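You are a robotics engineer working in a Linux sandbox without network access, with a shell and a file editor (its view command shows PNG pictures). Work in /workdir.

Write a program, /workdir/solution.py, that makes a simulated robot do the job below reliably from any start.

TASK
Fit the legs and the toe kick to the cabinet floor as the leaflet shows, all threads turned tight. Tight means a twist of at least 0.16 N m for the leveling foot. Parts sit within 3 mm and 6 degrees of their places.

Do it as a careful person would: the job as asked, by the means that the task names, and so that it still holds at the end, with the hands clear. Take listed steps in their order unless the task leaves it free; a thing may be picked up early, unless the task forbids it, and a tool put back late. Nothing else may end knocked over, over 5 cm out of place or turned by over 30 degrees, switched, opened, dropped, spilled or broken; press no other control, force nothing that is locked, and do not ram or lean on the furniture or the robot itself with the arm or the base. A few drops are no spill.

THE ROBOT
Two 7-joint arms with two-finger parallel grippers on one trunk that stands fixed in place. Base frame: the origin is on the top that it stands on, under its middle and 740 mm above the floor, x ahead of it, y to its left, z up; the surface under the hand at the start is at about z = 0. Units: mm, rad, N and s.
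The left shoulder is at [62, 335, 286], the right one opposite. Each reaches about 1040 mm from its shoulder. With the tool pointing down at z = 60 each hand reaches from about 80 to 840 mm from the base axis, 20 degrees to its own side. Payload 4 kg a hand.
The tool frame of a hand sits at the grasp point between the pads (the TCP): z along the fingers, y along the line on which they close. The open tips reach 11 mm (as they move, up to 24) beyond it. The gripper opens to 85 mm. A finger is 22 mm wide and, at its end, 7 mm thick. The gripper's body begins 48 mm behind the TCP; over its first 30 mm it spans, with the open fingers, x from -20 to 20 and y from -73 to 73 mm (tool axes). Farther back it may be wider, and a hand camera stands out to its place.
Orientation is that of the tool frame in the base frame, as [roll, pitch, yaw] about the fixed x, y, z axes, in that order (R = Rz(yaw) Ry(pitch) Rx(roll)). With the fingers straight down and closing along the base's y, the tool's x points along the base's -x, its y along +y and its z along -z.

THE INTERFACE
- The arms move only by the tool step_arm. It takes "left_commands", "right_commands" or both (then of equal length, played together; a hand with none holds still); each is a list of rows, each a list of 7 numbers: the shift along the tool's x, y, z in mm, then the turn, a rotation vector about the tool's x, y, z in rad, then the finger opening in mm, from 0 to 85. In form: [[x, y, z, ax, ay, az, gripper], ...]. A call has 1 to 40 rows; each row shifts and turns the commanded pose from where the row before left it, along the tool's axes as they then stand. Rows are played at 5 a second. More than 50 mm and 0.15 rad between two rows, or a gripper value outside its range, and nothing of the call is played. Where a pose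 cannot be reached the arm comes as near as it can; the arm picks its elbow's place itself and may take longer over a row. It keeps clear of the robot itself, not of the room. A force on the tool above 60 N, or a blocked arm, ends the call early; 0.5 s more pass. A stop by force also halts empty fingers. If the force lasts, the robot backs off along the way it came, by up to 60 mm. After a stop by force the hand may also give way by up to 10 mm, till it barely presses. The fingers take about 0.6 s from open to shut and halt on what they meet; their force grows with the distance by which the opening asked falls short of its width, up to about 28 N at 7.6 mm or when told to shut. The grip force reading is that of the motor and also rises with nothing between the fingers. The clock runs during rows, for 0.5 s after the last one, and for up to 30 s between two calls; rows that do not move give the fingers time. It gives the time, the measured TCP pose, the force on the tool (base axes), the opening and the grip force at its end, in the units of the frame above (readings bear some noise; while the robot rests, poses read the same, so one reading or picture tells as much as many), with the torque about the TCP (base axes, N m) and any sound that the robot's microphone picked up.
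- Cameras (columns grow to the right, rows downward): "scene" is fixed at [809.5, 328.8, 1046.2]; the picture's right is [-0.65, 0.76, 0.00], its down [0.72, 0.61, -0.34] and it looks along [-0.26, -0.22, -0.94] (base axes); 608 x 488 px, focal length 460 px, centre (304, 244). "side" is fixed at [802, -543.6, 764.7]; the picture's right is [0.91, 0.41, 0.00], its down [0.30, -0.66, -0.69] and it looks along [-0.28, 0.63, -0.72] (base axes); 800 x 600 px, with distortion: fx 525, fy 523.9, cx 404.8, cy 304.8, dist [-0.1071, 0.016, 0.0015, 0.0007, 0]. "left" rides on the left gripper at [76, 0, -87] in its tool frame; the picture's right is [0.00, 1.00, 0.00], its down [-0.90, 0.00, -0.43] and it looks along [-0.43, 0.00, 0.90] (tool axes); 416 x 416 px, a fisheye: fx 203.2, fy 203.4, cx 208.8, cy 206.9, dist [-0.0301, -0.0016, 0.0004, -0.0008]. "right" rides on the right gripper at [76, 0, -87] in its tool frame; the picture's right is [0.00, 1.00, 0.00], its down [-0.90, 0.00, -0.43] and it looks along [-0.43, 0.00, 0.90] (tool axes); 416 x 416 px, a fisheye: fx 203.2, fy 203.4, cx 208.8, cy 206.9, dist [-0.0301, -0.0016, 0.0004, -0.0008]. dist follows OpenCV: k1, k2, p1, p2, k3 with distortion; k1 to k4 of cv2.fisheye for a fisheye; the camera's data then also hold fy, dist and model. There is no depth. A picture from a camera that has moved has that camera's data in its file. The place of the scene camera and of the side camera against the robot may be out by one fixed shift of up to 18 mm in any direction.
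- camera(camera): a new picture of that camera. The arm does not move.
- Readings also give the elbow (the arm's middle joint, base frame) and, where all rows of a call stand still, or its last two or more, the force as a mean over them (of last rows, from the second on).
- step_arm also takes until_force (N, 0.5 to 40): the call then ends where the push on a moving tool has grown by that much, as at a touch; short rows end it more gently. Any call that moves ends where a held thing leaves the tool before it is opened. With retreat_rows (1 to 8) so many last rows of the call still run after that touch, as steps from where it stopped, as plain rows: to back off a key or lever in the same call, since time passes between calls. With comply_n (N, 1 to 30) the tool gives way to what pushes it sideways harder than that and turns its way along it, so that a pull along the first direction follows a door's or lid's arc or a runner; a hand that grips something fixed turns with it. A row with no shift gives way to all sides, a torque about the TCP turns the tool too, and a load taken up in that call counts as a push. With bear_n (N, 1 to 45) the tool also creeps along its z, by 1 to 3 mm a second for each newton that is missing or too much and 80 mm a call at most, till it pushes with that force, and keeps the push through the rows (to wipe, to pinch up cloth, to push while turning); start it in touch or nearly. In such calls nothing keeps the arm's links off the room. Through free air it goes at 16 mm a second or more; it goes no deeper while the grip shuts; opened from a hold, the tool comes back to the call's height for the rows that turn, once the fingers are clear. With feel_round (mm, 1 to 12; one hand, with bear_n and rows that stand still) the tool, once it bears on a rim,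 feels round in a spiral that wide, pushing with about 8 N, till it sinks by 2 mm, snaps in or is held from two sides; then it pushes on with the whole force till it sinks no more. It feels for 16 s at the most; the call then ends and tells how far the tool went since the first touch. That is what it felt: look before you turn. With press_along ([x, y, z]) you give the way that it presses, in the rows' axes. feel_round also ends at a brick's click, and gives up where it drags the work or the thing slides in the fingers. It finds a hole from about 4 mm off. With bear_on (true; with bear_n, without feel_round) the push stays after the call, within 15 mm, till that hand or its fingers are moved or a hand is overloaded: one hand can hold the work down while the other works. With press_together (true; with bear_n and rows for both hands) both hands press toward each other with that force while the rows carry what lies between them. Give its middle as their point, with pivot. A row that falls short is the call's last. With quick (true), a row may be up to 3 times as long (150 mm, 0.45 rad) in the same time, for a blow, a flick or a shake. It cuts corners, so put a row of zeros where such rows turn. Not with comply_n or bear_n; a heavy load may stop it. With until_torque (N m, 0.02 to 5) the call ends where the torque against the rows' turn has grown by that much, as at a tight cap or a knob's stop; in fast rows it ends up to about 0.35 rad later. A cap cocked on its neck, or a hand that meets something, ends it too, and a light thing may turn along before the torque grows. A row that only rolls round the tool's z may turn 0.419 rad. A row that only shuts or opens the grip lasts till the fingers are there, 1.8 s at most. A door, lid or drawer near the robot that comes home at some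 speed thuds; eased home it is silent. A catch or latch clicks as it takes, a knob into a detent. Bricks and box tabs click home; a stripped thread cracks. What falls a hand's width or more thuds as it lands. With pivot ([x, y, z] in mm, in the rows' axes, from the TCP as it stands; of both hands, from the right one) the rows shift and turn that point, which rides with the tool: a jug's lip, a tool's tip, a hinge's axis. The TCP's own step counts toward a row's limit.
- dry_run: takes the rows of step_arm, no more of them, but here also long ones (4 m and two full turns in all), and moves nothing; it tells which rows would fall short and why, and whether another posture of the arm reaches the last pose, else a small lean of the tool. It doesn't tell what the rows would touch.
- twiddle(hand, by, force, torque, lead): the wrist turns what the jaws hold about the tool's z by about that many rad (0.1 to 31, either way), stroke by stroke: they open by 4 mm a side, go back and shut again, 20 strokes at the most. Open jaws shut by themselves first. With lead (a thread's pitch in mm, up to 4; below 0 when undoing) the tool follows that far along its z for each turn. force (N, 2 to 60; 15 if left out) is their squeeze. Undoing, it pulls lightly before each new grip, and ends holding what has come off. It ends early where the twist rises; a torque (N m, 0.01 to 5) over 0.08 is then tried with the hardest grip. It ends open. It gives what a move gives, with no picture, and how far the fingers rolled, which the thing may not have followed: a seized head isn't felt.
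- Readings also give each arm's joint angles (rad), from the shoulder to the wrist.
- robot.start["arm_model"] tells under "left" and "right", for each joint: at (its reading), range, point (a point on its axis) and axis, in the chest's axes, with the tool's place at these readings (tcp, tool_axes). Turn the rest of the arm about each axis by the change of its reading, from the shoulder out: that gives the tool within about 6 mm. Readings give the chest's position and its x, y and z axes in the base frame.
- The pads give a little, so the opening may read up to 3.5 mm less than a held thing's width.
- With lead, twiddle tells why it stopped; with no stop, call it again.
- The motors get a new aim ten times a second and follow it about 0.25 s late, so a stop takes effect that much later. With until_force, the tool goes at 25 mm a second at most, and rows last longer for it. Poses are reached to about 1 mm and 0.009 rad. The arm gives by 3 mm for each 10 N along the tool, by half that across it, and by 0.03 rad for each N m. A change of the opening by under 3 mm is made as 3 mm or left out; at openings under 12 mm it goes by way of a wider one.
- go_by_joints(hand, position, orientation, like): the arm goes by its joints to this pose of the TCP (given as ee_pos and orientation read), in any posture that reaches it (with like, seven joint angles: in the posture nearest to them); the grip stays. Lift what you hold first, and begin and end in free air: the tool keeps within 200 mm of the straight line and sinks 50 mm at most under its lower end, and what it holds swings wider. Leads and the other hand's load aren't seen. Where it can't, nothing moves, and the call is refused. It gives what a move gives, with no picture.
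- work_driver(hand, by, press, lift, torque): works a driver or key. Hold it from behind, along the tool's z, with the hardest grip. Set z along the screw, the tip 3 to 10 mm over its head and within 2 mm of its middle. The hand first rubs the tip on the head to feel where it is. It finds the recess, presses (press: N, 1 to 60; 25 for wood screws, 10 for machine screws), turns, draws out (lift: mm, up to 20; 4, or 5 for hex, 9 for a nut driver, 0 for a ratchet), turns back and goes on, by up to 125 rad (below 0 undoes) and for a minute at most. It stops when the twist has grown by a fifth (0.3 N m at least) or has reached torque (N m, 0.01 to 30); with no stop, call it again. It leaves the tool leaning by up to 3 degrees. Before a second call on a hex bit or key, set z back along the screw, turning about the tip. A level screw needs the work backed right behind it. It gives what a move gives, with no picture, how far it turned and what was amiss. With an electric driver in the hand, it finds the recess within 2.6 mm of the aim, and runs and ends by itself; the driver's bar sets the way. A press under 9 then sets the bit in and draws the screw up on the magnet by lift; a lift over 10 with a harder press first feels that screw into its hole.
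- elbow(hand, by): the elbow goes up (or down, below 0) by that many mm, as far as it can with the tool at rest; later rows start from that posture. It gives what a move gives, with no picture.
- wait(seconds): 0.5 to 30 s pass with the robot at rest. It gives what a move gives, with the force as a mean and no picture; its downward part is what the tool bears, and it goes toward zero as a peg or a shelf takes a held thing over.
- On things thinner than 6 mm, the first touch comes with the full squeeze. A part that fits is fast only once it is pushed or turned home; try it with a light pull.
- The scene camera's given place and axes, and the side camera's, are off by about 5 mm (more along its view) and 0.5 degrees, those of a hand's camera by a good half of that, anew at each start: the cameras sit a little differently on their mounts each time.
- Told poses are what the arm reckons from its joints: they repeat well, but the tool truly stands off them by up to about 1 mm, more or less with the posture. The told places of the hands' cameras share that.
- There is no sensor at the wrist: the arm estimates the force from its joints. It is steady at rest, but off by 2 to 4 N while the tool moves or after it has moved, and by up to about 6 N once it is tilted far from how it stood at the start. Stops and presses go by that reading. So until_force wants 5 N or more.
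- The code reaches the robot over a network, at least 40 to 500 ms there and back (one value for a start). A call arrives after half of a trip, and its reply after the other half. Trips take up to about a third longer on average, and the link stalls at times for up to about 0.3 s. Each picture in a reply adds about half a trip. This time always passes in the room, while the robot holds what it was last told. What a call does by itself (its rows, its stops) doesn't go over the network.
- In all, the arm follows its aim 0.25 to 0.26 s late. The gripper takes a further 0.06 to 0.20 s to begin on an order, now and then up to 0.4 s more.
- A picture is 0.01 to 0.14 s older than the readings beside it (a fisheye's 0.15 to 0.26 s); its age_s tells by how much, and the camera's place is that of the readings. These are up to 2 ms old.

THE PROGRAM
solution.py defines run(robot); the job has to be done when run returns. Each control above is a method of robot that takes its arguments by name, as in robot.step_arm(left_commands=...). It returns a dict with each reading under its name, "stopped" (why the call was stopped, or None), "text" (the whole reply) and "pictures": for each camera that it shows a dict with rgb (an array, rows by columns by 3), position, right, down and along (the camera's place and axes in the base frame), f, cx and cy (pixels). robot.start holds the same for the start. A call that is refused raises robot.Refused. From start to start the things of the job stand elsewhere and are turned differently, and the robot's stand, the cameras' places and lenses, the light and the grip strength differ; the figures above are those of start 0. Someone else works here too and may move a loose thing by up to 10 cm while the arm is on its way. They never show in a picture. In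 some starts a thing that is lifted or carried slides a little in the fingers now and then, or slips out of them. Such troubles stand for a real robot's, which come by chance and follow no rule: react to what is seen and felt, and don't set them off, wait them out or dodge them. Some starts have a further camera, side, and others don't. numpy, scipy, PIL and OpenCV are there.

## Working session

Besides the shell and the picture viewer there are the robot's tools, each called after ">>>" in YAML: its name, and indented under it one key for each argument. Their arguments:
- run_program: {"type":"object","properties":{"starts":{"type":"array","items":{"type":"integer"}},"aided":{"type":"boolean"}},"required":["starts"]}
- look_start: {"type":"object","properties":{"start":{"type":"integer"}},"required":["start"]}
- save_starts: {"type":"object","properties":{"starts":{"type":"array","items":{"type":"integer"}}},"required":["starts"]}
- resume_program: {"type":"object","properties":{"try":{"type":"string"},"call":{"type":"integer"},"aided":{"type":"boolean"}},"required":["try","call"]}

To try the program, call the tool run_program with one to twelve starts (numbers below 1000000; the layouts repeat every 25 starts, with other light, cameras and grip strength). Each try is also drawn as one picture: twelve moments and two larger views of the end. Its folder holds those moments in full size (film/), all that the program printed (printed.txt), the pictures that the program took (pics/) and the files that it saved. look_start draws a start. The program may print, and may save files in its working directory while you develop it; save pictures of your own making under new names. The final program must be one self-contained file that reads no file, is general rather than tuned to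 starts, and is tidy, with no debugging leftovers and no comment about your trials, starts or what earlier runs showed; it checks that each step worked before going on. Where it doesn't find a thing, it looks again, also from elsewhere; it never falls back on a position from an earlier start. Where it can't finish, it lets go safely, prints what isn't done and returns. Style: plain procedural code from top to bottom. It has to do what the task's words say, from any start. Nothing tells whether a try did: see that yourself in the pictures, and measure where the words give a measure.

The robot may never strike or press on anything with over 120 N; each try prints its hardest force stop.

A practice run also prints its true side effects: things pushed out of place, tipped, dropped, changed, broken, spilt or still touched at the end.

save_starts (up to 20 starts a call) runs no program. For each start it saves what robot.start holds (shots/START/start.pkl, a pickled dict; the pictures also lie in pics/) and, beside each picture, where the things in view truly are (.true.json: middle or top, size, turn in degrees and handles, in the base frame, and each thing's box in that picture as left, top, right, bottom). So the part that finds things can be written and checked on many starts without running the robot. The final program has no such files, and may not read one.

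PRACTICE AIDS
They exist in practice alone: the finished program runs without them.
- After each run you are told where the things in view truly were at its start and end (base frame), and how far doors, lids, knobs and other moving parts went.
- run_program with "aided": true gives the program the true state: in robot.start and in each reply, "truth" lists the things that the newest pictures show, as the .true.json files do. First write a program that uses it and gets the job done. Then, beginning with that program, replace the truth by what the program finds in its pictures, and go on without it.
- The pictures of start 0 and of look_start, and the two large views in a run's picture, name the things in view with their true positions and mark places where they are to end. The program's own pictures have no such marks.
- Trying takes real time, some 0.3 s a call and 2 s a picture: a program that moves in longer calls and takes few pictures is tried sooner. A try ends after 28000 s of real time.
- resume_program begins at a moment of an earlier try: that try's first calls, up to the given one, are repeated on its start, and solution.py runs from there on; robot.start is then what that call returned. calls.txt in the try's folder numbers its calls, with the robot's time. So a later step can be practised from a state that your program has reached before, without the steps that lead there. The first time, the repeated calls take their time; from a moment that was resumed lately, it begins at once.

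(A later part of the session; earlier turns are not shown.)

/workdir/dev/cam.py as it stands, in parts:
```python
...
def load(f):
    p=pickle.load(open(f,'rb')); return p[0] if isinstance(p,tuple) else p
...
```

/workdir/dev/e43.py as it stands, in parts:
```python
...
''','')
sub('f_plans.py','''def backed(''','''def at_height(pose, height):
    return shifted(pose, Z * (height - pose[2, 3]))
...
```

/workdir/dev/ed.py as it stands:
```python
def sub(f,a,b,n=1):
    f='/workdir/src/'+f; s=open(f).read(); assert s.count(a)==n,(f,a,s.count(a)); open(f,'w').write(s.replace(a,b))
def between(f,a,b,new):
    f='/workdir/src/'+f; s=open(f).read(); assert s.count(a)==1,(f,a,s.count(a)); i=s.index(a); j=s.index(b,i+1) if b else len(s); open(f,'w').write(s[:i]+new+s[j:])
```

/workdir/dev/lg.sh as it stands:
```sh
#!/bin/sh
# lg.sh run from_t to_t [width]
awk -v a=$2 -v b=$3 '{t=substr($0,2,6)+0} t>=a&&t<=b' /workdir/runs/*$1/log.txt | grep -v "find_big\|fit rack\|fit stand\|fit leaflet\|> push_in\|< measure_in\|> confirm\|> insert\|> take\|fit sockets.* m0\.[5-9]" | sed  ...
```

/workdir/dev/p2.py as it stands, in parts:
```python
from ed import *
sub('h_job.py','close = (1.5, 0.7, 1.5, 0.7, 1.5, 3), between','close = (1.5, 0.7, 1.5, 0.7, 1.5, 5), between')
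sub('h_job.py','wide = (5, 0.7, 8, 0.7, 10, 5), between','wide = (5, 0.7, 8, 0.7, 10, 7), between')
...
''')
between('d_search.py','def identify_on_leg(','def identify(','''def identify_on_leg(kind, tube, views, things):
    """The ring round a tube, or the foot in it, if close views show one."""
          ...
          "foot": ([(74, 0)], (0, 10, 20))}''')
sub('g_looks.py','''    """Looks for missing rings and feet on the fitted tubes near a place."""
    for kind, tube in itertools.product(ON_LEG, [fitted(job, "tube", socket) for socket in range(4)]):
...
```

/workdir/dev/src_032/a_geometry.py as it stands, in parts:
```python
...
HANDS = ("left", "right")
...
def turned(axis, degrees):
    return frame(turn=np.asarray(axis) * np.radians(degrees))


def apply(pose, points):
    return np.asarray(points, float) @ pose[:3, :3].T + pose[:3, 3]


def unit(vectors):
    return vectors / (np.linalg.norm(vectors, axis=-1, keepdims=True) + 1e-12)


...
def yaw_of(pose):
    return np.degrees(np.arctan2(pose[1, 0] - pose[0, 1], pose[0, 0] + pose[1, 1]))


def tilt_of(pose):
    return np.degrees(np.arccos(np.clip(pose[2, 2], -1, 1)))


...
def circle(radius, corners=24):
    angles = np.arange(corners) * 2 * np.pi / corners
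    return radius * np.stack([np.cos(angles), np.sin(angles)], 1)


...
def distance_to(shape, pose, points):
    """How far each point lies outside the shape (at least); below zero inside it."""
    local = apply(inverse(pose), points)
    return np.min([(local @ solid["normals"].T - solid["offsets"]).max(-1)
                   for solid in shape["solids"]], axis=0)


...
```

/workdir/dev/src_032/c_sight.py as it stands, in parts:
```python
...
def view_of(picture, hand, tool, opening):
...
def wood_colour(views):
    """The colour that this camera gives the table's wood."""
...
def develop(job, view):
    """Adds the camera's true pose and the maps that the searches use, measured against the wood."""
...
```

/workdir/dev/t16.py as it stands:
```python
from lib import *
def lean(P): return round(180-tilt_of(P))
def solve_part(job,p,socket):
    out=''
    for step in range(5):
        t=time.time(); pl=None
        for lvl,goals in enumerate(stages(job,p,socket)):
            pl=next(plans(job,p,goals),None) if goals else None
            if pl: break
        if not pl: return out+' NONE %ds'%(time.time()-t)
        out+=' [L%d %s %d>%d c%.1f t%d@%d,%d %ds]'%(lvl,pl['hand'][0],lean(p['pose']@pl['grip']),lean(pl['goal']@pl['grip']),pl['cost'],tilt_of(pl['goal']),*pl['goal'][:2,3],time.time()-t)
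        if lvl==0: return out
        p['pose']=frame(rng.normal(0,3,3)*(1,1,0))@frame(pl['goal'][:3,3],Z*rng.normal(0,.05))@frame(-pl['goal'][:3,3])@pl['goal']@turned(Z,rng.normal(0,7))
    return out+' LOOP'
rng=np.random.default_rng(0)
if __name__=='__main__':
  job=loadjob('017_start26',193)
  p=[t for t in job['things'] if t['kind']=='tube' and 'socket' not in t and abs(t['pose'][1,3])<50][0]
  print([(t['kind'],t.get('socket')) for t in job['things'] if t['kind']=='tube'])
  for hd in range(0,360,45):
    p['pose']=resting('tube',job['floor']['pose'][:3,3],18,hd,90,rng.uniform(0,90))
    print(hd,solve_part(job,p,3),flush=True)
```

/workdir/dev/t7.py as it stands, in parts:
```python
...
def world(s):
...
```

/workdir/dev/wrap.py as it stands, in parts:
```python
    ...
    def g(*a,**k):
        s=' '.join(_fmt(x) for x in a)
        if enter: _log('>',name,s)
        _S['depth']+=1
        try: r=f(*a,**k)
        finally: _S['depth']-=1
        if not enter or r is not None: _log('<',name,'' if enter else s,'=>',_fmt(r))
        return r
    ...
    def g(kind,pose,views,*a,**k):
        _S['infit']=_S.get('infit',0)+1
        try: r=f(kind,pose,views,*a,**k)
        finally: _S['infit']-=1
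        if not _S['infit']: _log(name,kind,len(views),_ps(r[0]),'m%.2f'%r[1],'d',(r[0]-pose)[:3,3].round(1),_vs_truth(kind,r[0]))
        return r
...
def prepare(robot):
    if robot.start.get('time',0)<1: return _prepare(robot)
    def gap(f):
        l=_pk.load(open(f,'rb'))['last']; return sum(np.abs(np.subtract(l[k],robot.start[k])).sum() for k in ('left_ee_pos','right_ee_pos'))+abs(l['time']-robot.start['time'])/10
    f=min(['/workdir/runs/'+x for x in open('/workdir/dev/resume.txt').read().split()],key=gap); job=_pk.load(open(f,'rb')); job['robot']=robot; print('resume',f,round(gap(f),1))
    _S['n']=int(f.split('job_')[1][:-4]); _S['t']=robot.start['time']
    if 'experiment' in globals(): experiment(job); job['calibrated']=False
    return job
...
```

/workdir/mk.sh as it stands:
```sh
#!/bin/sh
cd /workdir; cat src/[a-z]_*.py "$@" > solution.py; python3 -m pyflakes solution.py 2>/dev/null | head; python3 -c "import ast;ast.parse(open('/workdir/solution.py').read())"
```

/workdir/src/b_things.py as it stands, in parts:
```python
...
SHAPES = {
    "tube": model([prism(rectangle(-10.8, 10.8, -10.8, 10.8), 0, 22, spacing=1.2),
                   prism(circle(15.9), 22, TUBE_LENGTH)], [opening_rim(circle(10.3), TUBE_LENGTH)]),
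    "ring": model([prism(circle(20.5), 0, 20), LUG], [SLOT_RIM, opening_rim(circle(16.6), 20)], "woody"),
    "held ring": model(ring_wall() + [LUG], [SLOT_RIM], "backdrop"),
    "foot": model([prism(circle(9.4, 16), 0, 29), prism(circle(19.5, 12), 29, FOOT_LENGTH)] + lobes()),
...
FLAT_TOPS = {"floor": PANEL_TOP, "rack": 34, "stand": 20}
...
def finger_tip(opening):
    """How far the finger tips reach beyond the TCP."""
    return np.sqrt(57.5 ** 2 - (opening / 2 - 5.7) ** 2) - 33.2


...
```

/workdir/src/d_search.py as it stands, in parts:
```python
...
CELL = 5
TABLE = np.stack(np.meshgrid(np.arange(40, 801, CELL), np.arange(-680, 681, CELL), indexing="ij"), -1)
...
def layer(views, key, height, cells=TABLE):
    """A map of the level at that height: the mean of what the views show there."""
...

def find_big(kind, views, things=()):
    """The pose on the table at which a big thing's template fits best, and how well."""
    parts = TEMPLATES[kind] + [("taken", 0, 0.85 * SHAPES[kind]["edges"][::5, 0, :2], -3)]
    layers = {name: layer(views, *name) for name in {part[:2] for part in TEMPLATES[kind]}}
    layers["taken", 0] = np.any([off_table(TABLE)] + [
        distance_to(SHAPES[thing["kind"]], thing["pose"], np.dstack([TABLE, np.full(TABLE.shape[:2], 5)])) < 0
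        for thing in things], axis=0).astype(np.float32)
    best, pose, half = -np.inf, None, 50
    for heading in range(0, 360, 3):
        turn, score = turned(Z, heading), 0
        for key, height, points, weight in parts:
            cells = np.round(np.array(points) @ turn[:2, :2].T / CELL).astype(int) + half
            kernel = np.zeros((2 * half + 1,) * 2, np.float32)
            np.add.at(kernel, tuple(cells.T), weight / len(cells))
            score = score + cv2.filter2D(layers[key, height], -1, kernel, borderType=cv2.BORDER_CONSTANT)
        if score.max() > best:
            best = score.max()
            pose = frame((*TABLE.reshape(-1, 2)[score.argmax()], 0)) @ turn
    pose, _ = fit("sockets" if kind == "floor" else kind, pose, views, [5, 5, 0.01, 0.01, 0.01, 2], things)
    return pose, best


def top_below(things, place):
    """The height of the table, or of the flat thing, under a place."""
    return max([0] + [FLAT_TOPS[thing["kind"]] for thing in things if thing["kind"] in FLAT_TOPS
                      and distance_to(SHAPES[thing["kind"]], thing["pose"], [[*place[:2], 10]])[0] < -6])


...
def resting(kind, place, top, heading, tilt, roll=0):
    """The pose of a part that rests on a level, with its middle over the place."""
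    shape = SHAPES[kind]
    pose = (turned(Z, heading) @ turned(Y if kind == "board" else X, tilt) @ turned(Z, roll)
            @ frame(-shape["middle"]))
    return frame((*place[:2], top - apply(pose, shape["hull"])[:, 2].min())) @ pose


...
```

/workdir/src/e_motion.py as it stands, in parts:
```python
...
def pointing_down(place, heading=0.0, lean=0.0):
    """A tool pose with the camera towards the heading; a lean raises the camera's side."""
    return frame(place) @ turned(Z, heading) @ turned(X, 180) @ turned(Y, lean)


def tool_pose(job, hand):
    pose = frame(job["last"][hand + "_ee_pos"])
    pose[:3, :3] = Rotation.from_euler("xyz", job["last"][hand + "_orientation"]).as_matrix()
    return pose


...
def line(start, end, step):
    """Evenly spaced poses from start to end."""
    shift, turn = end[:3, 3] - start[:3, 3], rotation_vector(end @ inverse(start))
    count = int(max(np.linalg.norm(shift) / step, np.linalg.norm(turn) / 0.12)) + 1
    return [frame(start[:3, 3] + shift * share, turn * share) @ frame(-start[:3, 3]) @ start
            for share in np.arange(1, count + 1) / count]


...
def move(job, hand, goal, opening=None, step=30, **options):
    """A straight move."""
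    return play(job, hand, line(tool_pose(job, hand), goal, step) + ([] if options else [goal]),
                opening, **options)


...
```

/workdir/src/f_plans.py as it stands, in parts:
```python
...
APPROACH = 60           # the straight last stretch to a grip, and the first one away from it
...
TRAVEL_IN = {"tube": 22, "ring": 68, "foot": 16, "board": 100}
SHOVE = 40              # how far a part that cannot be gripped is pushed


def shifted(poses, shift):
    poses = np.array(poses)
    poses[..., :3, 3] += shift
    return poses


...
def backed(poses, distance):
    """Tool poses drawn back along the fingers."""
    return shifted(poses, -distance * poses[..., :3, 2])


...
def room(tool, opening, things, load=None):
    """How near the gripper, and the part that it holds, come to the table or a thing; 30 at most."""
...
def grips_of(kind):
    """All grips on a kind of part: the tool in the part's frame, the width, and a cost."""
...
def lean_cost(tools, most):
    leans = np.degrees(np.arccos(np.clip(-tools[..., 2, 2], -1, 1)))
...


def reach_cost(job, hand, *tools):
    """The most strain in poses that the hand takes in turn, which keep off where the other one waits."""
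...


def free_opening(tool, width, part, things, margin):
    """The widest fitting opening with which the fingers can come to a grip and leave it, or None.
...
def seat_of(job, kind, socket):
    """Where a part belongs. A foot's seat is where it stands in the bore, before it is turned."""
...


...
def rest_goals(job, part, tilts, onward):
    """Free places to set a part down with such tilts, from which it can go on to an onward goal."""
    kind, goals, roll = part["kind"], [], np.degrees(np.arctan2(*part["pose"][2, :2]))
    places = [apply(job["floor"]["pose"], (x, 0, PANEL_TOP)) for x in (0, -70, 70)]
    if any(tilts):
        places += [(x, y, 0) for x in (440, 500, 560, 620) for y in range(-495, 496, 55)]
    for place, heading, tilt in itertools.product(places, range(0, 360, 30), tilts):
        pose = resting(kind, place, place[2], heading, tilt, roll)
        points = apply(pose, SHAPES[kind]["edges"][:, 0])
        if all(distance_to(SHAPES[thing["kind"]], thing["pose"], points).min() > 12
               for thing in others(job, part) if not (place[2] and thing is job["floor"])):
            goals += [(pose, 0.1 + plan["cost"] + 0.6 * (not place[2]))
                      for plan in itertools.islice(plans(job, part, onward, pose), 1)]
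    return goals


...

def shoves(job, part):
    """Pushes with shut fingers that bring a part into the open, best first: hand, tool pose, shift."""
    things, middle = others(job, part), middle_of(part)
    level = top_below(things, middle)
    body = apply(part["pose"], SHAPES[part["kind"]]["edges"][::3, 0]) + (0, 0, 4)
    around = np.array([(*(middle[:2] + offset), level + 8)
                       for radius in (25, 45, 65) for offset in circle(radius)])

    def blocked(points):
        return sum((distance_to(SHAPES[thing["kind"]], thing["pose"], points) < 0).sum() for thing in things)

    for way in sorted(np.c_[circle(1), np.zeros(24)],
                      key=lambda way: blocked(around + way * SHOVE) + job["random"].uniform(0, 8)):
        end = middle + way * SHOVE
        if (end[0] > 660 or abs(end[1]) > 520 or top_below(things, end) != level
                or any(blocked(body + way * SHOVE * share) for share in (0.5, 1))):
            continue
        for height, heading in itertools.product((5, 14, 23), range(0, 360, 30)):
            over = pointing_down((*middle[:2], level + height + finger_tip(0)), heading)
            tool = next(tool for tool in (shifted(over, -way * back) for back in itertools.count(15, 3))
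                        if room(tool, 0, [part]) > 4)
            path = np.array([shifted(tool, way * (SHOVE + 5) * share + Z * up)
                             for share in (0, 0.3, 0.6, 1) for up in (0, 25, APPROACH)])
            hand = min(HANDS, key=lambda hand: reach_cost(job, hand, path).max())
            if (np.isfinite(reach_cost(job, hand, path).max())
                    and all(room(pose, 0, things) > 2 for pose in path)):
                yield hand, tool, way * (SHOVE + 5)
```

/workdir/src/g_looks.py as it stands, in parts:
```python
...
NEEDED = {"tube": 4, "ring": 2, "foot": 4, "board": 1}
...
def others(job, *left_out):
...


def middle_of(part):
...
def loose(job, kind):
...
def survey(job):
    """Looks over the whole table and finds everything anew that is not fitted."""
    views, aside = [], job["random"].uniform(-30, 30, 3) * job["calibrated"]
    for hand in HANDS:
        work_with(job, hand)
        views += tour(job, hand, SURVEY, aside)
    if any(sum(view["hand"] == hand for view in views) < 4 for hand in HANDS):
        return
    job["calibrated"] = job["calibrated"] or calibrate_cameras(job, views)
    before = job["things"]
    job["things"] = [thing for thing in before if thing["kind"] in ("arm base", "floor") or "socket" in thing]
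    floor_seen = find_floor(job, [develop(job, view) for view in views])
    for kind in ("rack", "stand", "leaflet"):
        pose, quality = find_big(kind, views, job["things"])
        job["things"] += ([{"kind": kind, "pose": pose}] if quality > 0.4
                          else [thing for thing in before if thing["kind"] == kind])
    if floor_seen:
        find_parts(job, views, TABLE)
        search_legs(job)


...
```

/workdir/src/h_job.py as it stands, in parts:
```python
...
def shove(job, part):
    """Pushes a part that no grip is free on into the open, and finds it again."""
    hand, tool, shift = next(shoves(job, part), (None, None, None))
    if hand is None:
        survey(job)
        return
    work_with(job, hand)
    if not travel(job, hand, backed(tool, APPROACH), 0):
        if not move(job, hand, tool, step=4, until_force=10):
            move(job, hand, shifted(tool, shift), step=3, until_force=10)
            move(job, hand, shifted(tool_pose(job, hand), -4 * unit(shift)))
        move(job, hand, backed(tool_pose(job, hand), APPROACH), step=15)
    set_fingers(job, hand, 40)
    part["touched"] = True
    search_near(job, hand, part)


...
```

View /workdir/v.png

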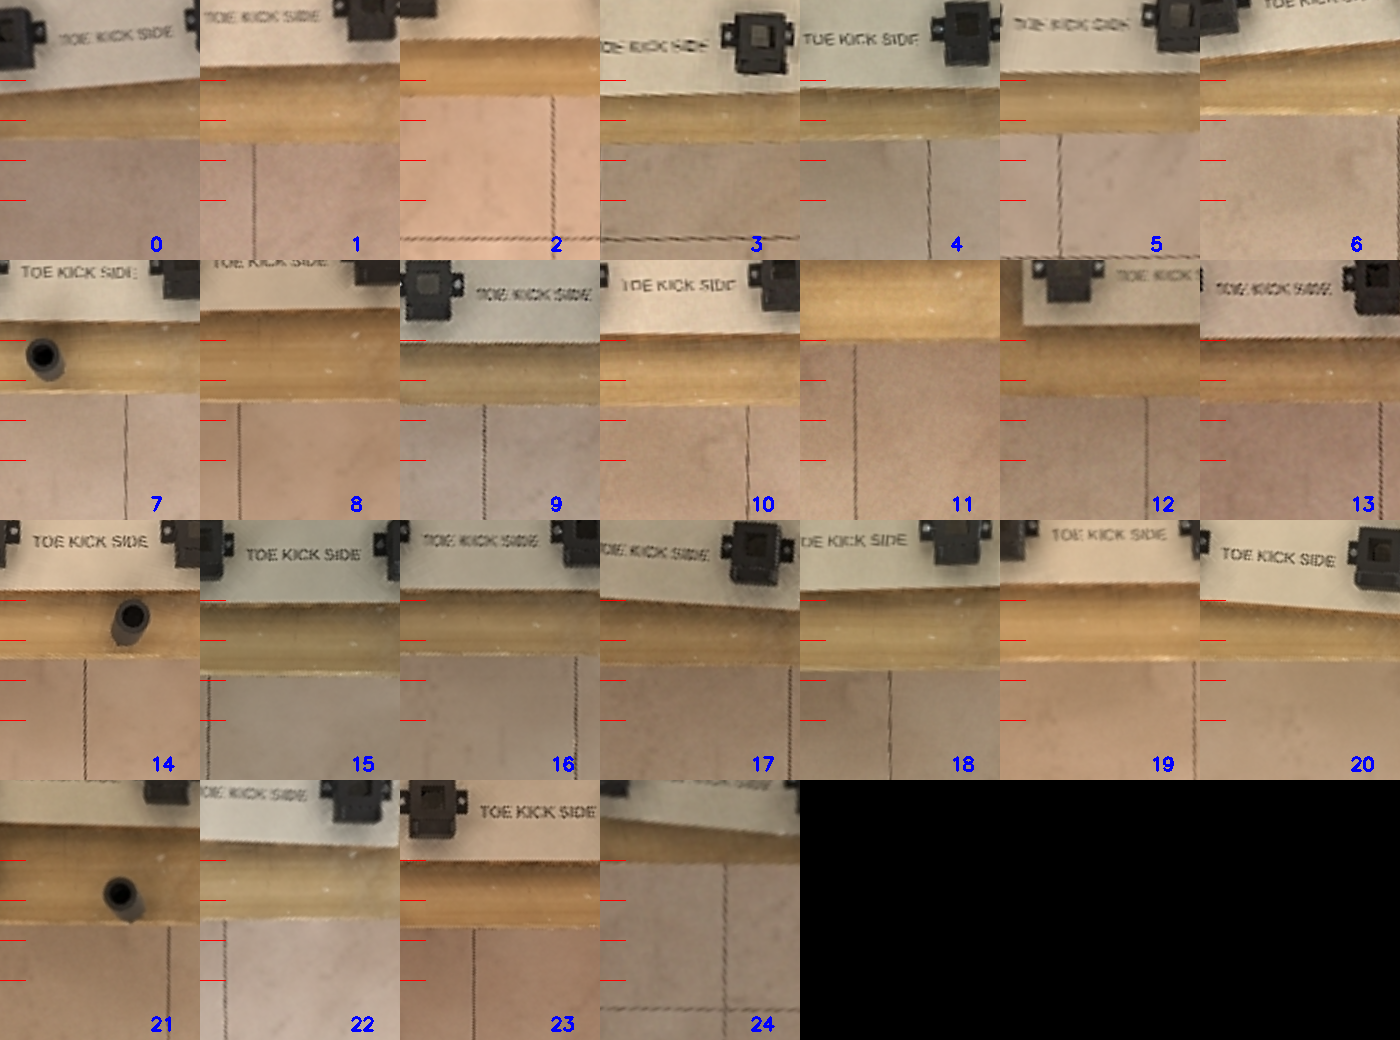

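```bash
cd /workdir/dev; cat > t31.py <<'E'
from lib import *
import os
def first_views(d,count=20):
    f=open(d+'/rec.pkl','rb'); job={'last':pickle.load(f)}; V=[]
    while len(V)<count:
        name,k,r=pickle.load(f)
        if isinstance(r,str): continue
        if name=='camera': h=k['camera']; V.append(view_of(r['pictures'][h],h,tool_pose(job,h),job['last'][h+'_grip_width']))
        else: job['last']=r
    job={'mounts':{h:np.eye(4) for h in HANDS},'wood':{h:wood_colour([v for v in V if v['hand']==h]) for h in HANDS}}
    return [develop(job,v) for v in V]
if __name__=='__main__':
  for d in sorted(glob.glob('/workdir/runs/03[023]_*')+glob.glob('/workdir/runs/025_*')):
    if not os.path.exists(d+'/rec.pkl'): continue
    V=first_views(d); cells=TABLE[TABLE[:,0,0]>=560][:,40:-40]; out=''
    for key in ('paper','woody','blue'):
        prof=np.median(layer(V,key,0,cells),axis=1); g=np.abs(prof[3:]-prof[:-3]); i=g.argmax(); g2=g.copy(); g2[max(0,i-4):i+5]=0
        out+=' %s %d (%.2f/%.2f)'%(key,cells[i,0,0]+7.5,g[i],g2.max())
    print(d.split('/')[-1],int(d.split('start')[1])%25,out,flush=True)
E
python3 t31.py
```

```text
030_start116 16  paper 697 (0.92/0.08) woody 692 (0.38/0.07) blue 692 (0.63/0.18)
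030_start120 20  paper 702 (0.66/0.07) woody 697 (0.32/0.12) blue 697 (0.33/0.10)
032_start120 20  paper 702 (0.67/0.08) woody 697 (0.32/0.12) blue 697 (0.33/0.09)
032_start123 23  paper 702 (0.81/0.11) woody 697 (0.40/0.14) blue 697 (0.31/0.10)
032_start124 24  paper 652 (0.88/0.07) woody 647 (0.38/0.13) blue 647 (0.54/0.15)
032_start125 0  paper 697 (0.92/0.14) woody 697 (0.42/0.15) blue 697 (0.55/0.14)
032_start126 1  paper 702 (0.90/0.06) woody 702 (0.35/0.10) blue 697 (0.57/0.11)
032_start127 2  paper 647 (0.81/0.04) woody 647 (0.39/0.09) blue 647 (0.34/0.13)
032_start128 3  paper 702 (0.84/0.13) woody 697 (0.39/0.11) blue 697 (0.33/0.16)
032_start129 4  paper 702 (0.64/0.17) woody 697 (0.33/0.27) blue 697 (0.35/0.13)
032_start130 5  paper 697 (0.94/0.09) woody 697 (0.48/0.13) blue 697 (0.70/0.17)
032_start131 6  paper 647 (0.89/0.14) woody 647 (0.38/0.23) blue 647 (0.46/0.16)
032_start132 7  paper 697 (0.79/0.18) woody 697 (0.38/0.17) blue 697 (0.32/0.10)
032_start133 8  paper 697 (0.85/0.07) woody 697 (0.41/0.12) blue 697 (0.57/0.11)
033_start134 9  paper 702 (0.68/0.12) woody 697 (0.33/0.17) blue 697 (0.38/0.15)
033_start135 10  paper 697 (0.93/0.08) woody 697 (0.41/0.10) blue 697 (0.51/0.14)
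033_start136 11  paper 647 (0.92/0.12) woody 647 (0.38/0.17) blue 647 (0.45/0.11)
033_start137 12  paper 697 (0.92/0.07) woody 697 (0.42/0.11) blue 697 (0.34/0.05)
033_start138 13  paper 697 (0.95/0.14) woody 697 (0.37/0.15) blue 697 (0.58/0.16)
033_start139 14  paper 697 (0.93/0.12) woody 697 (0.41/0.12) blue 697 (0.47/0.15)
033_start140 15  paper 702 (0.84/0.05) woody 697 (0.39/0.11) blue 697 (0.32/0.10)
033_start141 16  paper 697 (0.83/0.03) woody 697 (0.37/0.07) blue 692 (0.30/0.18)
033_start142 17  paper 702 (0.87/0.04) woody 697 (0.38/0.08) blue 697 (0.36/0.11)
033_start143 18  paper 697 (0.84/0.04) woody 697 (0.37/0.08) blue 697 (0.38/0.08)
033_start144 19  paper 697 (0.81/0.03) woody 697 (0.35/0.06) blue 697 (0.38/0.08)
033_start145 20  paper 697 (0.87/0.05) woody 692 (0.40/0.09) blue 692 (0.48/0.16)
```

```bash
cd /workdir/dev; python3 - <<'E'
from ed import *
sub('d_search.py','''def find_big(kind, views, things=()):''','''def front_edge(views):
    """How far ahead the table ends: where the colour changes the most, all across it."""
    cells = TABLE[TABLE[:, 0, 0] > 550, 40:-40]
    profile = np.median(layer(views, "paper", 0, cells), axis=1)
    return cells[np.abs(profile[3:] - profile[:-3]).argmax(), 0, 0] + 1.5 * CELL


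def find_big(kind, views, things=()):''')
sub('g_looks.py','''    for kind in ("rack", "stand", "leaflet"):
''','''    job["table edge"] = front_edge(views)
    for kind in ("rack", "stand", "leaflet"):
''')
sub('f_plans.py','''SHOVE = 40              # how far a part that cannot be gripped is pushed
''','')
sub('f_plans.py','''        places += [(x, y, 0) for x in (440, 500, 560, 620) for y in range(-495, 496, 55)]
''','''        places += [(x, y, 0) for x in (440, 500, 560, 620) for y in range(-495, 496, 55)
                   if x < job["table edge"] - 65]
''')
between('f_plans.py','def shoves(job, part):',None,'''def slides(job, part):
    """Straight shifts that bring a part into the open without leaving its level, best first."""
    things, middle = others(job, part), middle_of(part)
    level = top_below(things, middle)
    body = apply(part["pose"], SHAPES[part["kind"]]["edges"][::3, 0]) + (0, 0, 4)
    around = np.array([(*(middle[:2] + offset), level + 8)
                       for radius in (25, 45, 65) for offset in circle(radius)])
    limits = np.maximum((job["table edge"] - 25, 520), np.abs(middle[:2]))
    headings = [yaw_of(thing["pose"]) + angle for thing in things if thing["kind"] in FLAT_TOPS
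                for angle in range(0, 360, 90)] + list(range(0, 360, 15))

    def gaps(points):
        return np.min([distance_to(SHAPES[thing["kind"]], thing["pose"], points) for thing in things], axis=0)

    def passable(shift):
        return (all(np.abs(middle + shift)[:2] <= limits) and top_below(things, middle + shift) == level
                and gaps(body + shift).min() > min(0, gaps(body).min()) - 2)

    options = []
    for heading in headings:
        shifts = itertools.takewhile(passable, apply(turned(Z, heading), np.outer(range(10, 301, 10), X)))
        options += sorted([((gaps(around + shift) < 0).sum() + np.linalg.norm(shift) / 25
                            + job["random"].uniform(0, 4), tuple(shift)) for shift in list(shifts)[2:]])[:2]
    return [np.array(shift) for _, shift in sorted(options)]


def shoves(job, part):
    """Free pushes with shut fingers for a part that cannot be gripped, best first: hand, tool pose, shift."""
    things, middle = others(job, part), middle_of(part)
    for shift, height, heading in itertools.product(slides(job, part), (5, 14, 23), range(0, 360, 30)):
        over = pointing_down((*middle[:2], top_below(things, middle) + height + finger_tip(0)), heading)
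        tool = next(tool for tool in (shifted(over, -unit(shift) * back) for back in itertools.count(15, 3))
                    if room(tool, 0, [part]) > 4)
        path = np.array([shifted(pose, Z * up) for up in (0, 25, APPROACH)
                         for pose in [tool] + line(tool, shifted(tool, shift + 5 * unit(shift)), 15)])
        hand = min(HANDS, key=lambda hand: reach_cost(job, hand, path).max())
        if np.isfinite(reach_cost(job, hand, path).max()) and all(room(pose, 0, things) > 2 for pose in path):
            yield hand, tool, shift + 5 * unit(shift)
''')
sub('h_job.py','''            move(job, hand, shifted(tool, shift), step=3, until_force=10)
''','''            move(job, hand, shifted(tool, shift), step=3, until_force=10)
            part["pose"] = shifted(part["pose"], (tool_pose(job, hand) - tool)[:3, 3] - 5 * unit(shift))
''')
E
cat > t32.py <<'E'
from t7 import *
from t16 import solve_part
for f in sys.argv[1:]:
    job=pickle.load(open(f,'rb')); job['table edge']=700
    for p in [t for t in job['things'] if t['kind'] in ('foot','tube','ring') and 'socket' not in t][:1]:
        t=time.time(); S=slides(job,p); t1=time.time(); sh=next(shoves(job,p),None)
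        print(f,p['kind'],middle_of(p),tilt_of(p['pose']).round(),len(S),S[:3],'%.1f %.1f'%(t1-t,time.time()-t1),sh and (sh[0],sh[1][:3,3],yaw_of(sh[1]),sh[2]))
        if sh:
            p['pose']=shifted(p['pose'],sh[2]-5*unit(sh[2])); print(solve_part(job,p,0))
E
python3 t32.py ../runs/033_start138/job_{459,493,559,853}.pkl
```

```text
../runs/033_start138/job_459.pkl foot [592.55 147.4   19.96] 51.0 16 [array([80.  , -0.04,  0.  ]), array([80.  ,  0.01,  0.  ]), array([80.  ,  0.22,  0.  ])] 1.2 1.2 ('left', array([559.55, 147.4 ,  38.02]), np.float64(0.0), array([85.  ,  0.01,  0.  ]))
 [L0 l 12>45 c3.8 t0@583,85 0s]
../runs/033_start138/job_493.pkl foot [634.73 147.45  18.04] 62.0 20 [array([40.  , -0.02,  0.  ]), array([40.  ,  0.01,  0.  ]), array([40.,  0.,  0.])] 1.0 1.2 ('left', array([602.85, 138.91,  47.02]), np.float64(0.0), array([43.47, 11.65,  0.  ]))
 [L0 l 22>45 c4.8 t0@583,85 0s]
../runs/033_start138/job_559.pkl foot [623.84 148.15  19.4 ] 66.0 18 [array([50.,  0.,  0.]), array([50.  , -0.03,  0.  ]), array([50.  ,  0.32,  0.  ])] 1.0 1.2 ('left', array([584.84, 147.9 ,  38.02]), np.float64(0.0), array([55.  ,  0.35,  0.  ]))
 [L2 l 13>17 c4.7 t61@500,476 58s] [L0 l 41>20 c2.7 t0@580,83 0s]
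../runs/033_start138/job_853.pkl foot [591.92 147.62  23.3 ] 89.0 19 [array([80.  ,  0.06,  0.  ]), array([80.  , -0.16,  0.  ]), array([80.,  0.,  0.])] 1.1 1.3 ('left', array([558.92, 147.6 ,  38.02]), np.float64(0.0), array([85.  ,  0.06,  0.  ]))
 [L2 l 24>23 c5.6 t61@481,495 45s] [L0 l 31>30 c2.9 t0@580,83 0s]
```

```bash
cd /workdir/dev; cat > t33.py <<'E'
from t7 import *
def free(job,p,pose):
    pts=apply(pose,SHAPES[p['kind']]['edges'][:,0])
    return all(distance_to(SHAPES[t['kind']],t['pose'],pts).min()>-0.5 for t in others(job,p))
def graspable(job,p):
    G,W,C=grips_of(p['kind']); takes=p['pose']@G; ok=np.isfinite(lean_cost(takes,62)+np.minimum(*[reach_cost(job,h,takes,backed(takes,60),shifted(takes,Z*80)) for h in HANDS]))
    n=0
    for i in np.nonzero(ok)[0]:
        n+=bool(free_opening(takes[i],W[i],p,others(job,p),1.4))
        if n>=3: return True
    return False
rng=np.random.default_rng(int(sys.argv[1])); t0=time.time(); tot={}
while time.time()-t0<500:
    kind,tilt=[('tube',90),('ring',0),('ring',90),('foot',61),('foot',90),('foot',180)][rng.integers(6)]
    s=rng.integers(25); job=world(s); job['random']=rng; job['table edge']=650 if s in(2,6,11,24) else 700; n=rng.integers(NEEDED[kind]); order=[0,2,1,3] if kind!='ring' else [1,0]
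    for k in NEEDED:
        for i,p in enumerate([t for t in job['things'] if t['kind']==k]):
            if k==kind and i==n: break
            so=(order if k!='ring' else [1,0])[i] if k!='tube' else [0,2,1,3][i]; p['pose']=shifted(seat_of(job,k,so),-12*Z*(k=='foot')); p['socket']=so
        if k==kind: break
    o=p['pose'][:3,3]
    while True:
        place=o+(job['floor']['pose'][:3,3]-o)*rng.uniform(0,1.2)+rng.normal(0,45,3)
        pose=resting(kind,place,top_below(job['things'],place),rng.uniform(0,360),tilt,rng.uniform(0,360) if kind!='ring' else -9)
        if free(job,p,pose) and place[0]<job['table edge']-10: break
    p['pose']=pose; T=tot.setdefault((kind,tilt),[0,0,0]); T[0]+=1
    if graspable(job,p): continue
    T[1]+=1; out=f'{s} {kind} t{tilt} n{n} {(middle_of(p)-job["floor"]["pose"][:3,3]).round()}'
    for k in range(3):
        t=time.time(); sh=next(shoves(job,p),None)
        if not sh: out+=' NOSHOVE %ds'%(time.time()-t); break
        p['pose']=shifted(p['pose'],sh[2]-5*unit(sh[2])); out+=f' >{sh[2][:2].round()} {time.time()-t:.0f}s'
        if graspable(job,p): out+=' ok'; T[2]+=1; break
    print(out,flush=True)
print(tot)
E
OMP_NUM_THREADS=1 python3 t33.py 1 > /tmp/a1.txt 2>&1 & OMP_NUM_THREADS=1 python3 t33.py 2 > /tmp/a2.txt 2>&1; wait; grep -hv " ok$" /tmp/a1.txt /tmp/a2.txt | cut -c1-220 | head -50; grep -h " ok$" /tmp/a1.txt | head -12
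```

```text
2 foot t61 n0 [-311.  280.   18.] NOSHOVE 17s
0 foot t90 n1 [-117.  200.   24.] NOSHOVE 10s
16 ring t90 n0 [-69. 228.  53.] >[-17. -30.] 1s >[ 0. 35.] 4s >[ -0. -35.] 1s
24 foot t61 n2 [-253.  230.   18.] NOSHOVE 13s
19 foot t90 n3 [-58. 184.  24.] NOSHOVE 4s
4 foot t61 n2 [-176.  158.   18.] NOSHOVE 10s
21 ring t90 n0 [ -5. 172.  19.] >[-43.  12.] 4s NOSHOVE 4s
19 foot t61 n2 [-133.  174.   18.] NOSHOVE 3s
20 foot t90 n0 [-163.  170.   24.] NOSHOVE 12s
12 ring t0 n1 [-23. 172.  10.] >[-43.  12.] 3s >[-34.  -9.] 4s NOSHOVE 4s
4 ring t90 n1 [ 11. 179.  19.] >[135.   0.] 1s >[-35.   0.] 1s >[35.  0.] 1s
20 ring t90 n1 [-11. 172.  19.] >[165.   0.] 1s >[ 0. 35.] 1s >[  1. -35.] 0s
24 ring t0 n1 [-93. 184.  10.] NOSHOVE 6s
12 ring t90 n1 [-61. 270.  53.] >[  1. -55.] 1s >[ 0. 35.] 1s >[ 25. -25.] 1s
{('ring', 90): [246, 45, 40], ('foot', 180): [199, 0, 0], ('tube', 90): [187, 2, 2], ('ring', 0): [218, 8, 6], ('foot', 90): [247, 6, 3], ('foot', 61): [226, 15, 11]}
9 ring t90 n0 [-73. 242.  53.] >[  9. -34.] 1s >[ 0. 35.] 2s >[ -0. -35.] 1s
20 foot t61 n3 [ 12. 180.  18.] >[-35.   3.] 5s >[34. -9.] 4s >[34.  9.] 3s
9 ring t0 n0 [ 57. 206.  44.] NOSHOVE 0s
18 foot t61 n2 [ 36. 174.  18.] NOSHOVE 13s
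4 foot t180 n2 [-92. 182.  21.] NOSHOVE 5s
20 ring t90 n0 [-41. 296.  53.] >[-22. -39.] 1s >[-25. -25.] 1s >[-17. -30.] 1s
12 ring t0 n0 [-58. 185.  10.] NOSHOVE 5s
23 ring t90 n0 [-43. 288.  53.] >[-48. -82.] 1s >[ 0. 35.] 1s >[ -0. -35.] 1s
22 foot t90 n2 [-78. 231.  58.] >[ 0. 45.] 8s >[ -0. -45.] 9s >[ 0. 35.] 7s
11 foot t61 n0 [-255.  287.   18.] NOSHOVE 16s
24 ring t90 n1 [-28. 132.  37.] NOSHOVE 9s
0 foot t61 n1 [-84. 183.  18.] NOSHOVE 8s
8 foot t61 n2 [-156.  183.   18.] NOSHOVE 4s
4 ring t90 n1 [ 11. 191.  19.] >[55.  0.] 2s NOSHOVE 5s
5 ring t90 n1 [-81. 176.  19.] NOSHOVE 5s
4 foot t90 n2 [-136.  174.   24.] NOSHOVE 4s
5 ring t90 n1 [-36. 404.  53.] >[-12.  43.] 2s >[ -1. -35.] 3s >[ 0. 35.] 2s
12 foot t61 n2 [ 18. 179.  18.] >[-75.  -1.] 7s >[-35.  -1.] 6s NOSHOVE 4s
{('foot', 180): [213, 1, 0], ('ring', 0): [204, 8, 6], ('ring', 90): [191, 45, 38], ('tube', 90): [182, 1, 1], ('foot', 61): [175, 12, 6], ('foot', 90): [173, 3, 1]}
9 ring t90 n0 [-38.  66.  37.] >[-37. -65.] 5s ok
22 foot t90 n3 [-16. 190.  24.] >[-34.  -9.] 4s ok
9 ring t0 n1 [ 37. 172.  10.] >[125.   0.] 1s ok
16 ring t90 n1 [ 17. -99.  37.] >[ 0. 55.] 1s ok
23 ring t90 n1 [ 37. 204.  53.] >[35.  0.] 0s ok
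8 foot t61 n2 [-167.  198.   18.] >[-40. 150.] 3s ok
15 ring t90 n1 [30. 41. 37.] >[ -0. -35.] 1s ok
1 ring t90 n1 [ 11. 137.  37.] >[  -0. -105.] 1s ok
2 ring t90 n1 [  9. 107.  37.] >[ -0. -65.] 1s ok
1 ring t90 n0 [-22. -69.  37.] >[-17.  63.] 2s ok
4 ring t90 n0 [  5. 185.  19.] >[ 43. -12.] 1s >[65.  0.] 1s >[45.  0.] 1s ok
5 ring t90 n1 [ 50. 306.  53.] >[ 53. -53.] 1s ok
```

```bash
cd /workdir; sed -i "s/job\['robot'\]=robot; print('resume'/job['robot']=robot; job.setdefault('table edge',700); print('resume'/" dev/wrap.py; grep -c "table edge" dev/wrap.py; ./mk.sh dev/wrap.py
```

```text
1
```

>>> resume_program:
  try: "runs/033_start138"
  call: 459

```text
start 138: the program ran to its end; ended at 1497 s after 90 calls; force stops 0; side effects: none; picture: runs/035_start138/film.png
truly, at the start (base frame, mm): cabinet floor middle [510.0, -20.0, 23.0], turned 90.0 degrees; leg tube middle [483.0, -515.0, 45.0], turned -103.0 degrees; leg tube middle [596.0, -208.0, 45.0], turned -4.0 degrees; leg tube middle [465.0, -365.0, 49.0], turned 90.0 degrees; leg tube middle [650.0, -312.0, 45.0], turned 138.0 degrees; toe kick ring middle [598.0, 390.0, 44.0], turned 90.0 degrees; toe kick ring middle [513.0, 390.0, 44.0], turned 90.0 degrees; toe kick board middle [385.0, 295.0, 77.0], turned 90.0 degrees; leveling foot middle [600.0, 220.0, 27.0], turned 90.0 degrees; leveling foot middle [684.0, 500.0, 21.0], turned -115.0 degrees; leveling foot middle [541.0, 478.0, 21.0], turned -54.0 degrees; leveling foot middle [515.0, 305.0, 27.0], turned 90.0 degrees; foot rack middle [500.0, 305.0, 26.0], turned 90.0 degrees; leg stand middle [510.0, -320.0, 10.0], turned 90.0 degrees; cabinet leg leaflet middle [216.0, 16.0, 133.0], turned 93.0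 degrees
truly, at the end (base frame, mm): cabinet floor middle [510.0, -21.0, 23.0], turned 90.0 degrees; leg tube middle [582.0, -126.0, 63.0], turned 1.0 degrees; leg tube middle [438.0, 84.0, 63.0], turned 88.0 degrees; leg tube middle [437.0, -125.0, 63.0], turned 90.0 degrees; leg tube middle [582.0, 84.0, 63.0], turned -90.0 degrees; toe kick ring middle [590.0, -125.0, 50.0], turned 90.0 degrees; toe kick ring middle [590.0, 85.0, 50.0], turned 90.0 degrees; toe kick board middle [621.0, -20.0, 61.0], turned 90.0 degrees; leveling foot middle [582.0, 84.0, 101.0], turned -75.0 degrees; leveling foot middle [437.0, -125.0, 101.0], turned 105.0 degrees; leveling foot middle [582.0, -126.0, 101.0], turned -39.0 degrees; leveling foot middle [438.0, 84.0, 101.0], turned 104.0 degrees; foot rack middle [500.0, 305.0, 26.0], turned 90.0 degrees; leg stand middle [510.0, -320.0, 10.0], turned 90.0 degrees
resume /workdir/runs/033_start138/job_459.pkl 1.3
time 1497.0 calls 549 cpu 89
```

```bash
cd /workdir; dev/lg.sh 035_start138 1165 1330 165 | grep -v "fit sockets\|refine\|> inspect\|search_legs\|board(" | head -30
```

```text
[1199.2 #459] > fit_part foot 0
[1199.2 #459] < choose foot 0 => [foot(577.7 140.7 6.7|y115.1 t50.9) None False]
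[1199.2 #459] > shove foot(577.7 140.7 6.7|y115.1 t50.9)
[1250.1 #467] > search_near left foot(659.1 141.7 6.6|y115.1 t50.9)
[1269.3 #475] identify [679. 150. 31.] foot(655.4 138.3 7.2|y112.5 t61.0) m0.80 p0.81 
[1269.3 #475] > fit_part foot 0
[1269.3 #475] < choose foot 0 => [foot(655.4 138.3 7.2|y112.5 t61.0) plan<left w48 o72 cost4.5 lean45> True]
[1277.1 #478] fit foot 1 (654.6 137.4 7.4|y112.5 t60.9) m0.67 d [-0.8 -0.9 0.1] 
[1285.3 #482] < take => True
[1293.4 #484] fit tube 1 (582.6 85.6 17.9|y90.2 t0.6) m0.80 d [-0. 0.1 -0.1] 
[1300.6 #488] lower 2 6 => 0.25
[1302.2 #489] lower 2 8 => 2.85
[1302.2 #489] < push_in => 0.85
[1305.4 #491] < insert => True
[1305.4 #492] fit foot 1 (583.2 86.0 92.7|y0.2 t0.1) m0.84 d [-0.2 0.3 0.7] 
[1305.4 #492] < confirm => True
[1305.4 #492] > tighten foot(583.2 86.0 92.7|y0.2 t0.1)
```

```bash
cd /workdir/dev; cat > t34.py <<'E'
from t7 import *
from t16 import solve_part
job=pickle.load(open('job116.pkl','rb')); job['table edge']=700
for t in job['things']: print(t['kind'],t.get('socket'),middle_of(t).round(),tilt_of(t['pose']).round(),yaw_of(t['pose']).round())
p=loose(job,'tube')[0]
print(slides(job,p)[:5]); print(next(shoves(job,p),None))
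E
python3 t34.py; cd ..; dev/lg.sh 030_start116 0 9999 150 | grep -n "tighten\|twiddle\|thud\|confirm => False" | head -20
```

```text
floor None [509. -19.  23.] 0.0 0.0
arm base None [ 60. 330. 170.] 0.0 0.0
arm base None [  60. -330.  170.] 0.0 0.0
rack None [499. 308.  26.] 0.0 0.0
stand None [ 510. -320.   10.] 0.0 0.0
leaflet None [200.  19. 133.] 0.0 -1.0
board None [384. 297.  77.] 0.0 0.0
foot 3 [ 437. -124.  103.] 0.0 -107.0
tube 3 [ 437. -124.   62.] 0.0 0.0
tube 1 [ 581. -124.   61.] 0.0 180.0
foot 1 [ 582. -124.  102.] 0.0 -120.0
tube 2 [437.  86.  62.] 1.0 90.0
ring 1 [ 590. -124.   51.] 0.0 -0.0
foot None [516. 308.  28.] 1.0 15.0
foot 2 [437.  86. 102.] 1.0 -0.0
tube None [486. 132.  36.] 90.0 -116.0
ring None [492. 135.  35.] 91.0 45.0
[array([-125.57,   33.65,    0.  ]), array([-154.55,   41.41,    0.  ]), array([-50.  ,  -0.02,   0.  ]), array([-40.  ,  -0.13,   0.  ]), array([-30.  ,  -0.01,   0.  ])]
('right', array([[  0.5 ,   0.87,   0.  , 532.74],
       [  0.87,  -0.5 ,  -0.  ,  85.11],
       [  0.  ,   0.  ,  -1.  ,  47.02],
       [  0.  ,   0.  ,   0.  ,   1.  ]]), array([-24.75,  24.75,   0.  ]))
136:[528.4 #241] > tighten foot(436.8 -124.1 93.5|y-105.8 t0.5)
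138:[602.6 #248] * twiddle left {'by': 25} p [437.1 -124.6 130.8] F [1.3 -0.3 1.6] w 70.7 dt64.1 fingers rolled: 15.882 strokes: 6
139:[630.0 #249] * twiddle left {'by': 25} p [438.1 -124. 129.3] F [0.8 0.5 1.5] w 71.0 dt27.4 fingers rolled: 2.513 strokes: 3 stopped: the twist at the 
157:[683.6 #276] > tighten foot(581.3 -123.6 93.3|y-120.9 t0.4)
159:[764.1 #287] * twiddle right {'by': 25} p [580. -126.3 130.7] F [-0.7 1.9 0.3] w 70.7 dt64.1 fingers rolled: 15.708 strokes: 6
160:[791.1 #288] * twiddle right {'by': 25} p [580.9 -126.1 128.9] F [0.6 1. -0.5] w 70.7 dt27.0 fingers rolled: 2.513 strokes: 3 stopped: the twist at th
185:[843.4 #316] > tighten foot(437.0 86.5 92.5|y-0.9 t0.2)
187:[920.9 #325] * twiddle left {'by': 25} p [437.8 84.1 128.9] F [3. 0.1 0.4] w 70.0 dt65.2 fingers rolled: 16.406 strokes: 6
188:[947.2 #326] * twiddle left {'by': 25} p [436.8 85.2 127.7] F [0.7 -0.2 1.8] w 71.8 dt26.3 fingers rolled: 2.356 strokes: 3 stopped: the twist at the 
209:[1011.1 #365] < confirm => False
```

```bash
cd /workdir; ./mk.sh; awk 'length>110{print FILENAME":"FNR": "length}' src/*.py; grep -n "#" solution.py | grep -v "# ------" | cut -c1-150; grep -n "open(\|import \|print(" solution.py; wc -l solution.py; cp -r src dev/src_036
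```

```text
156:SOCKETS = [(72, 105), (72, -105), (-72, 105), (-72, -105)]      # the first two: toe kick side
158:THREAD, TONGUE = 12, 14.5           # how far a foot screws in, and a tongue goes into its slot
159:SLOT = (29.7, 0, 20)                # the mouth of a ring's slot
216:# How a part can rest: its tilt, how deep it stands in a hole, and the odds of that.
220:# The places on a part that a look at it is aimed at.
224:# How a part can sit round or in a tube: how far along it and how tilted, and the headings that differ.
255:    solids += [prism(rectangle(40, 100, -24, 24), -122, -72, spacing=8),        # camera and bracket
257:               prism(rectangle(40, 100, -46, 46), -165, -128, spacing=12),      # housing behind it
258:               prism(rectangle(-59, -30, -17, 17), -118, -74, spacing=8),       # box opposite to it
472:# What a big thing looks like from above: map, height, points, weight.
616:    for stand in things:        # its square holes hide a tenon, but they also tell how it is turned
816:APPROACH = 60           # the straight last stretch to a grip, and the first one away from it
817:ABOVE_ALL = 150         # no part of the job stands as high as this
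818:PARKING = (480, 420, 290)       # where the left hand waits; the right one mirrors it
820:# Ways to grip: the point between the pads, the width there, the camera's headings round the part,
821:# how far the finger tips may reach past that point (the farther, the firmer), and a cost.
830:# How far above its seat a part first meets what takes it.
934:    aside = 30 + 70 * tools[..., 2:3, 0].clip(0)        # a lean brings the camera over the part
1039:        if any(tilts) and tilt_of(part["pose"]) > 150:      # it can be laid down on any of its sides
1088:# Place and heading of the left hand for the pictures of the table; the right one mirrors them.
1092:# The same, from the floor's middle, for the pictures that tell how the camera sits.
1325:HEAVIEST_PART = 7       # in N, with the error of the force reading
1363:    if matched < min(0.35, 0.5 * part.get("matched", 1)):       # a cramped part never shows well
1372:    part["held"] = frame(-miss * (1, 0, 1)) @ inverse(plan["grip"])      # the pads centre it
1416:        pose = turned_like(pose, expected)      # seen from behind, the barrel hides the tenon
1501:        if height < TRAVEL_IN[kind] - 7:        # if it sticks, a pull would lift what it sticks in
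9:import functools
10:import itertools
12:import cv2
13:import numpy as np
14:from numpy.linalg import inv as inverse
15:from scipy import ndimage
16:from scipy.spatial.transform import Rotation
1850:        print("Not done:", STEP_NAMES[kind].format(socket + 1))
1850 solution.py
```

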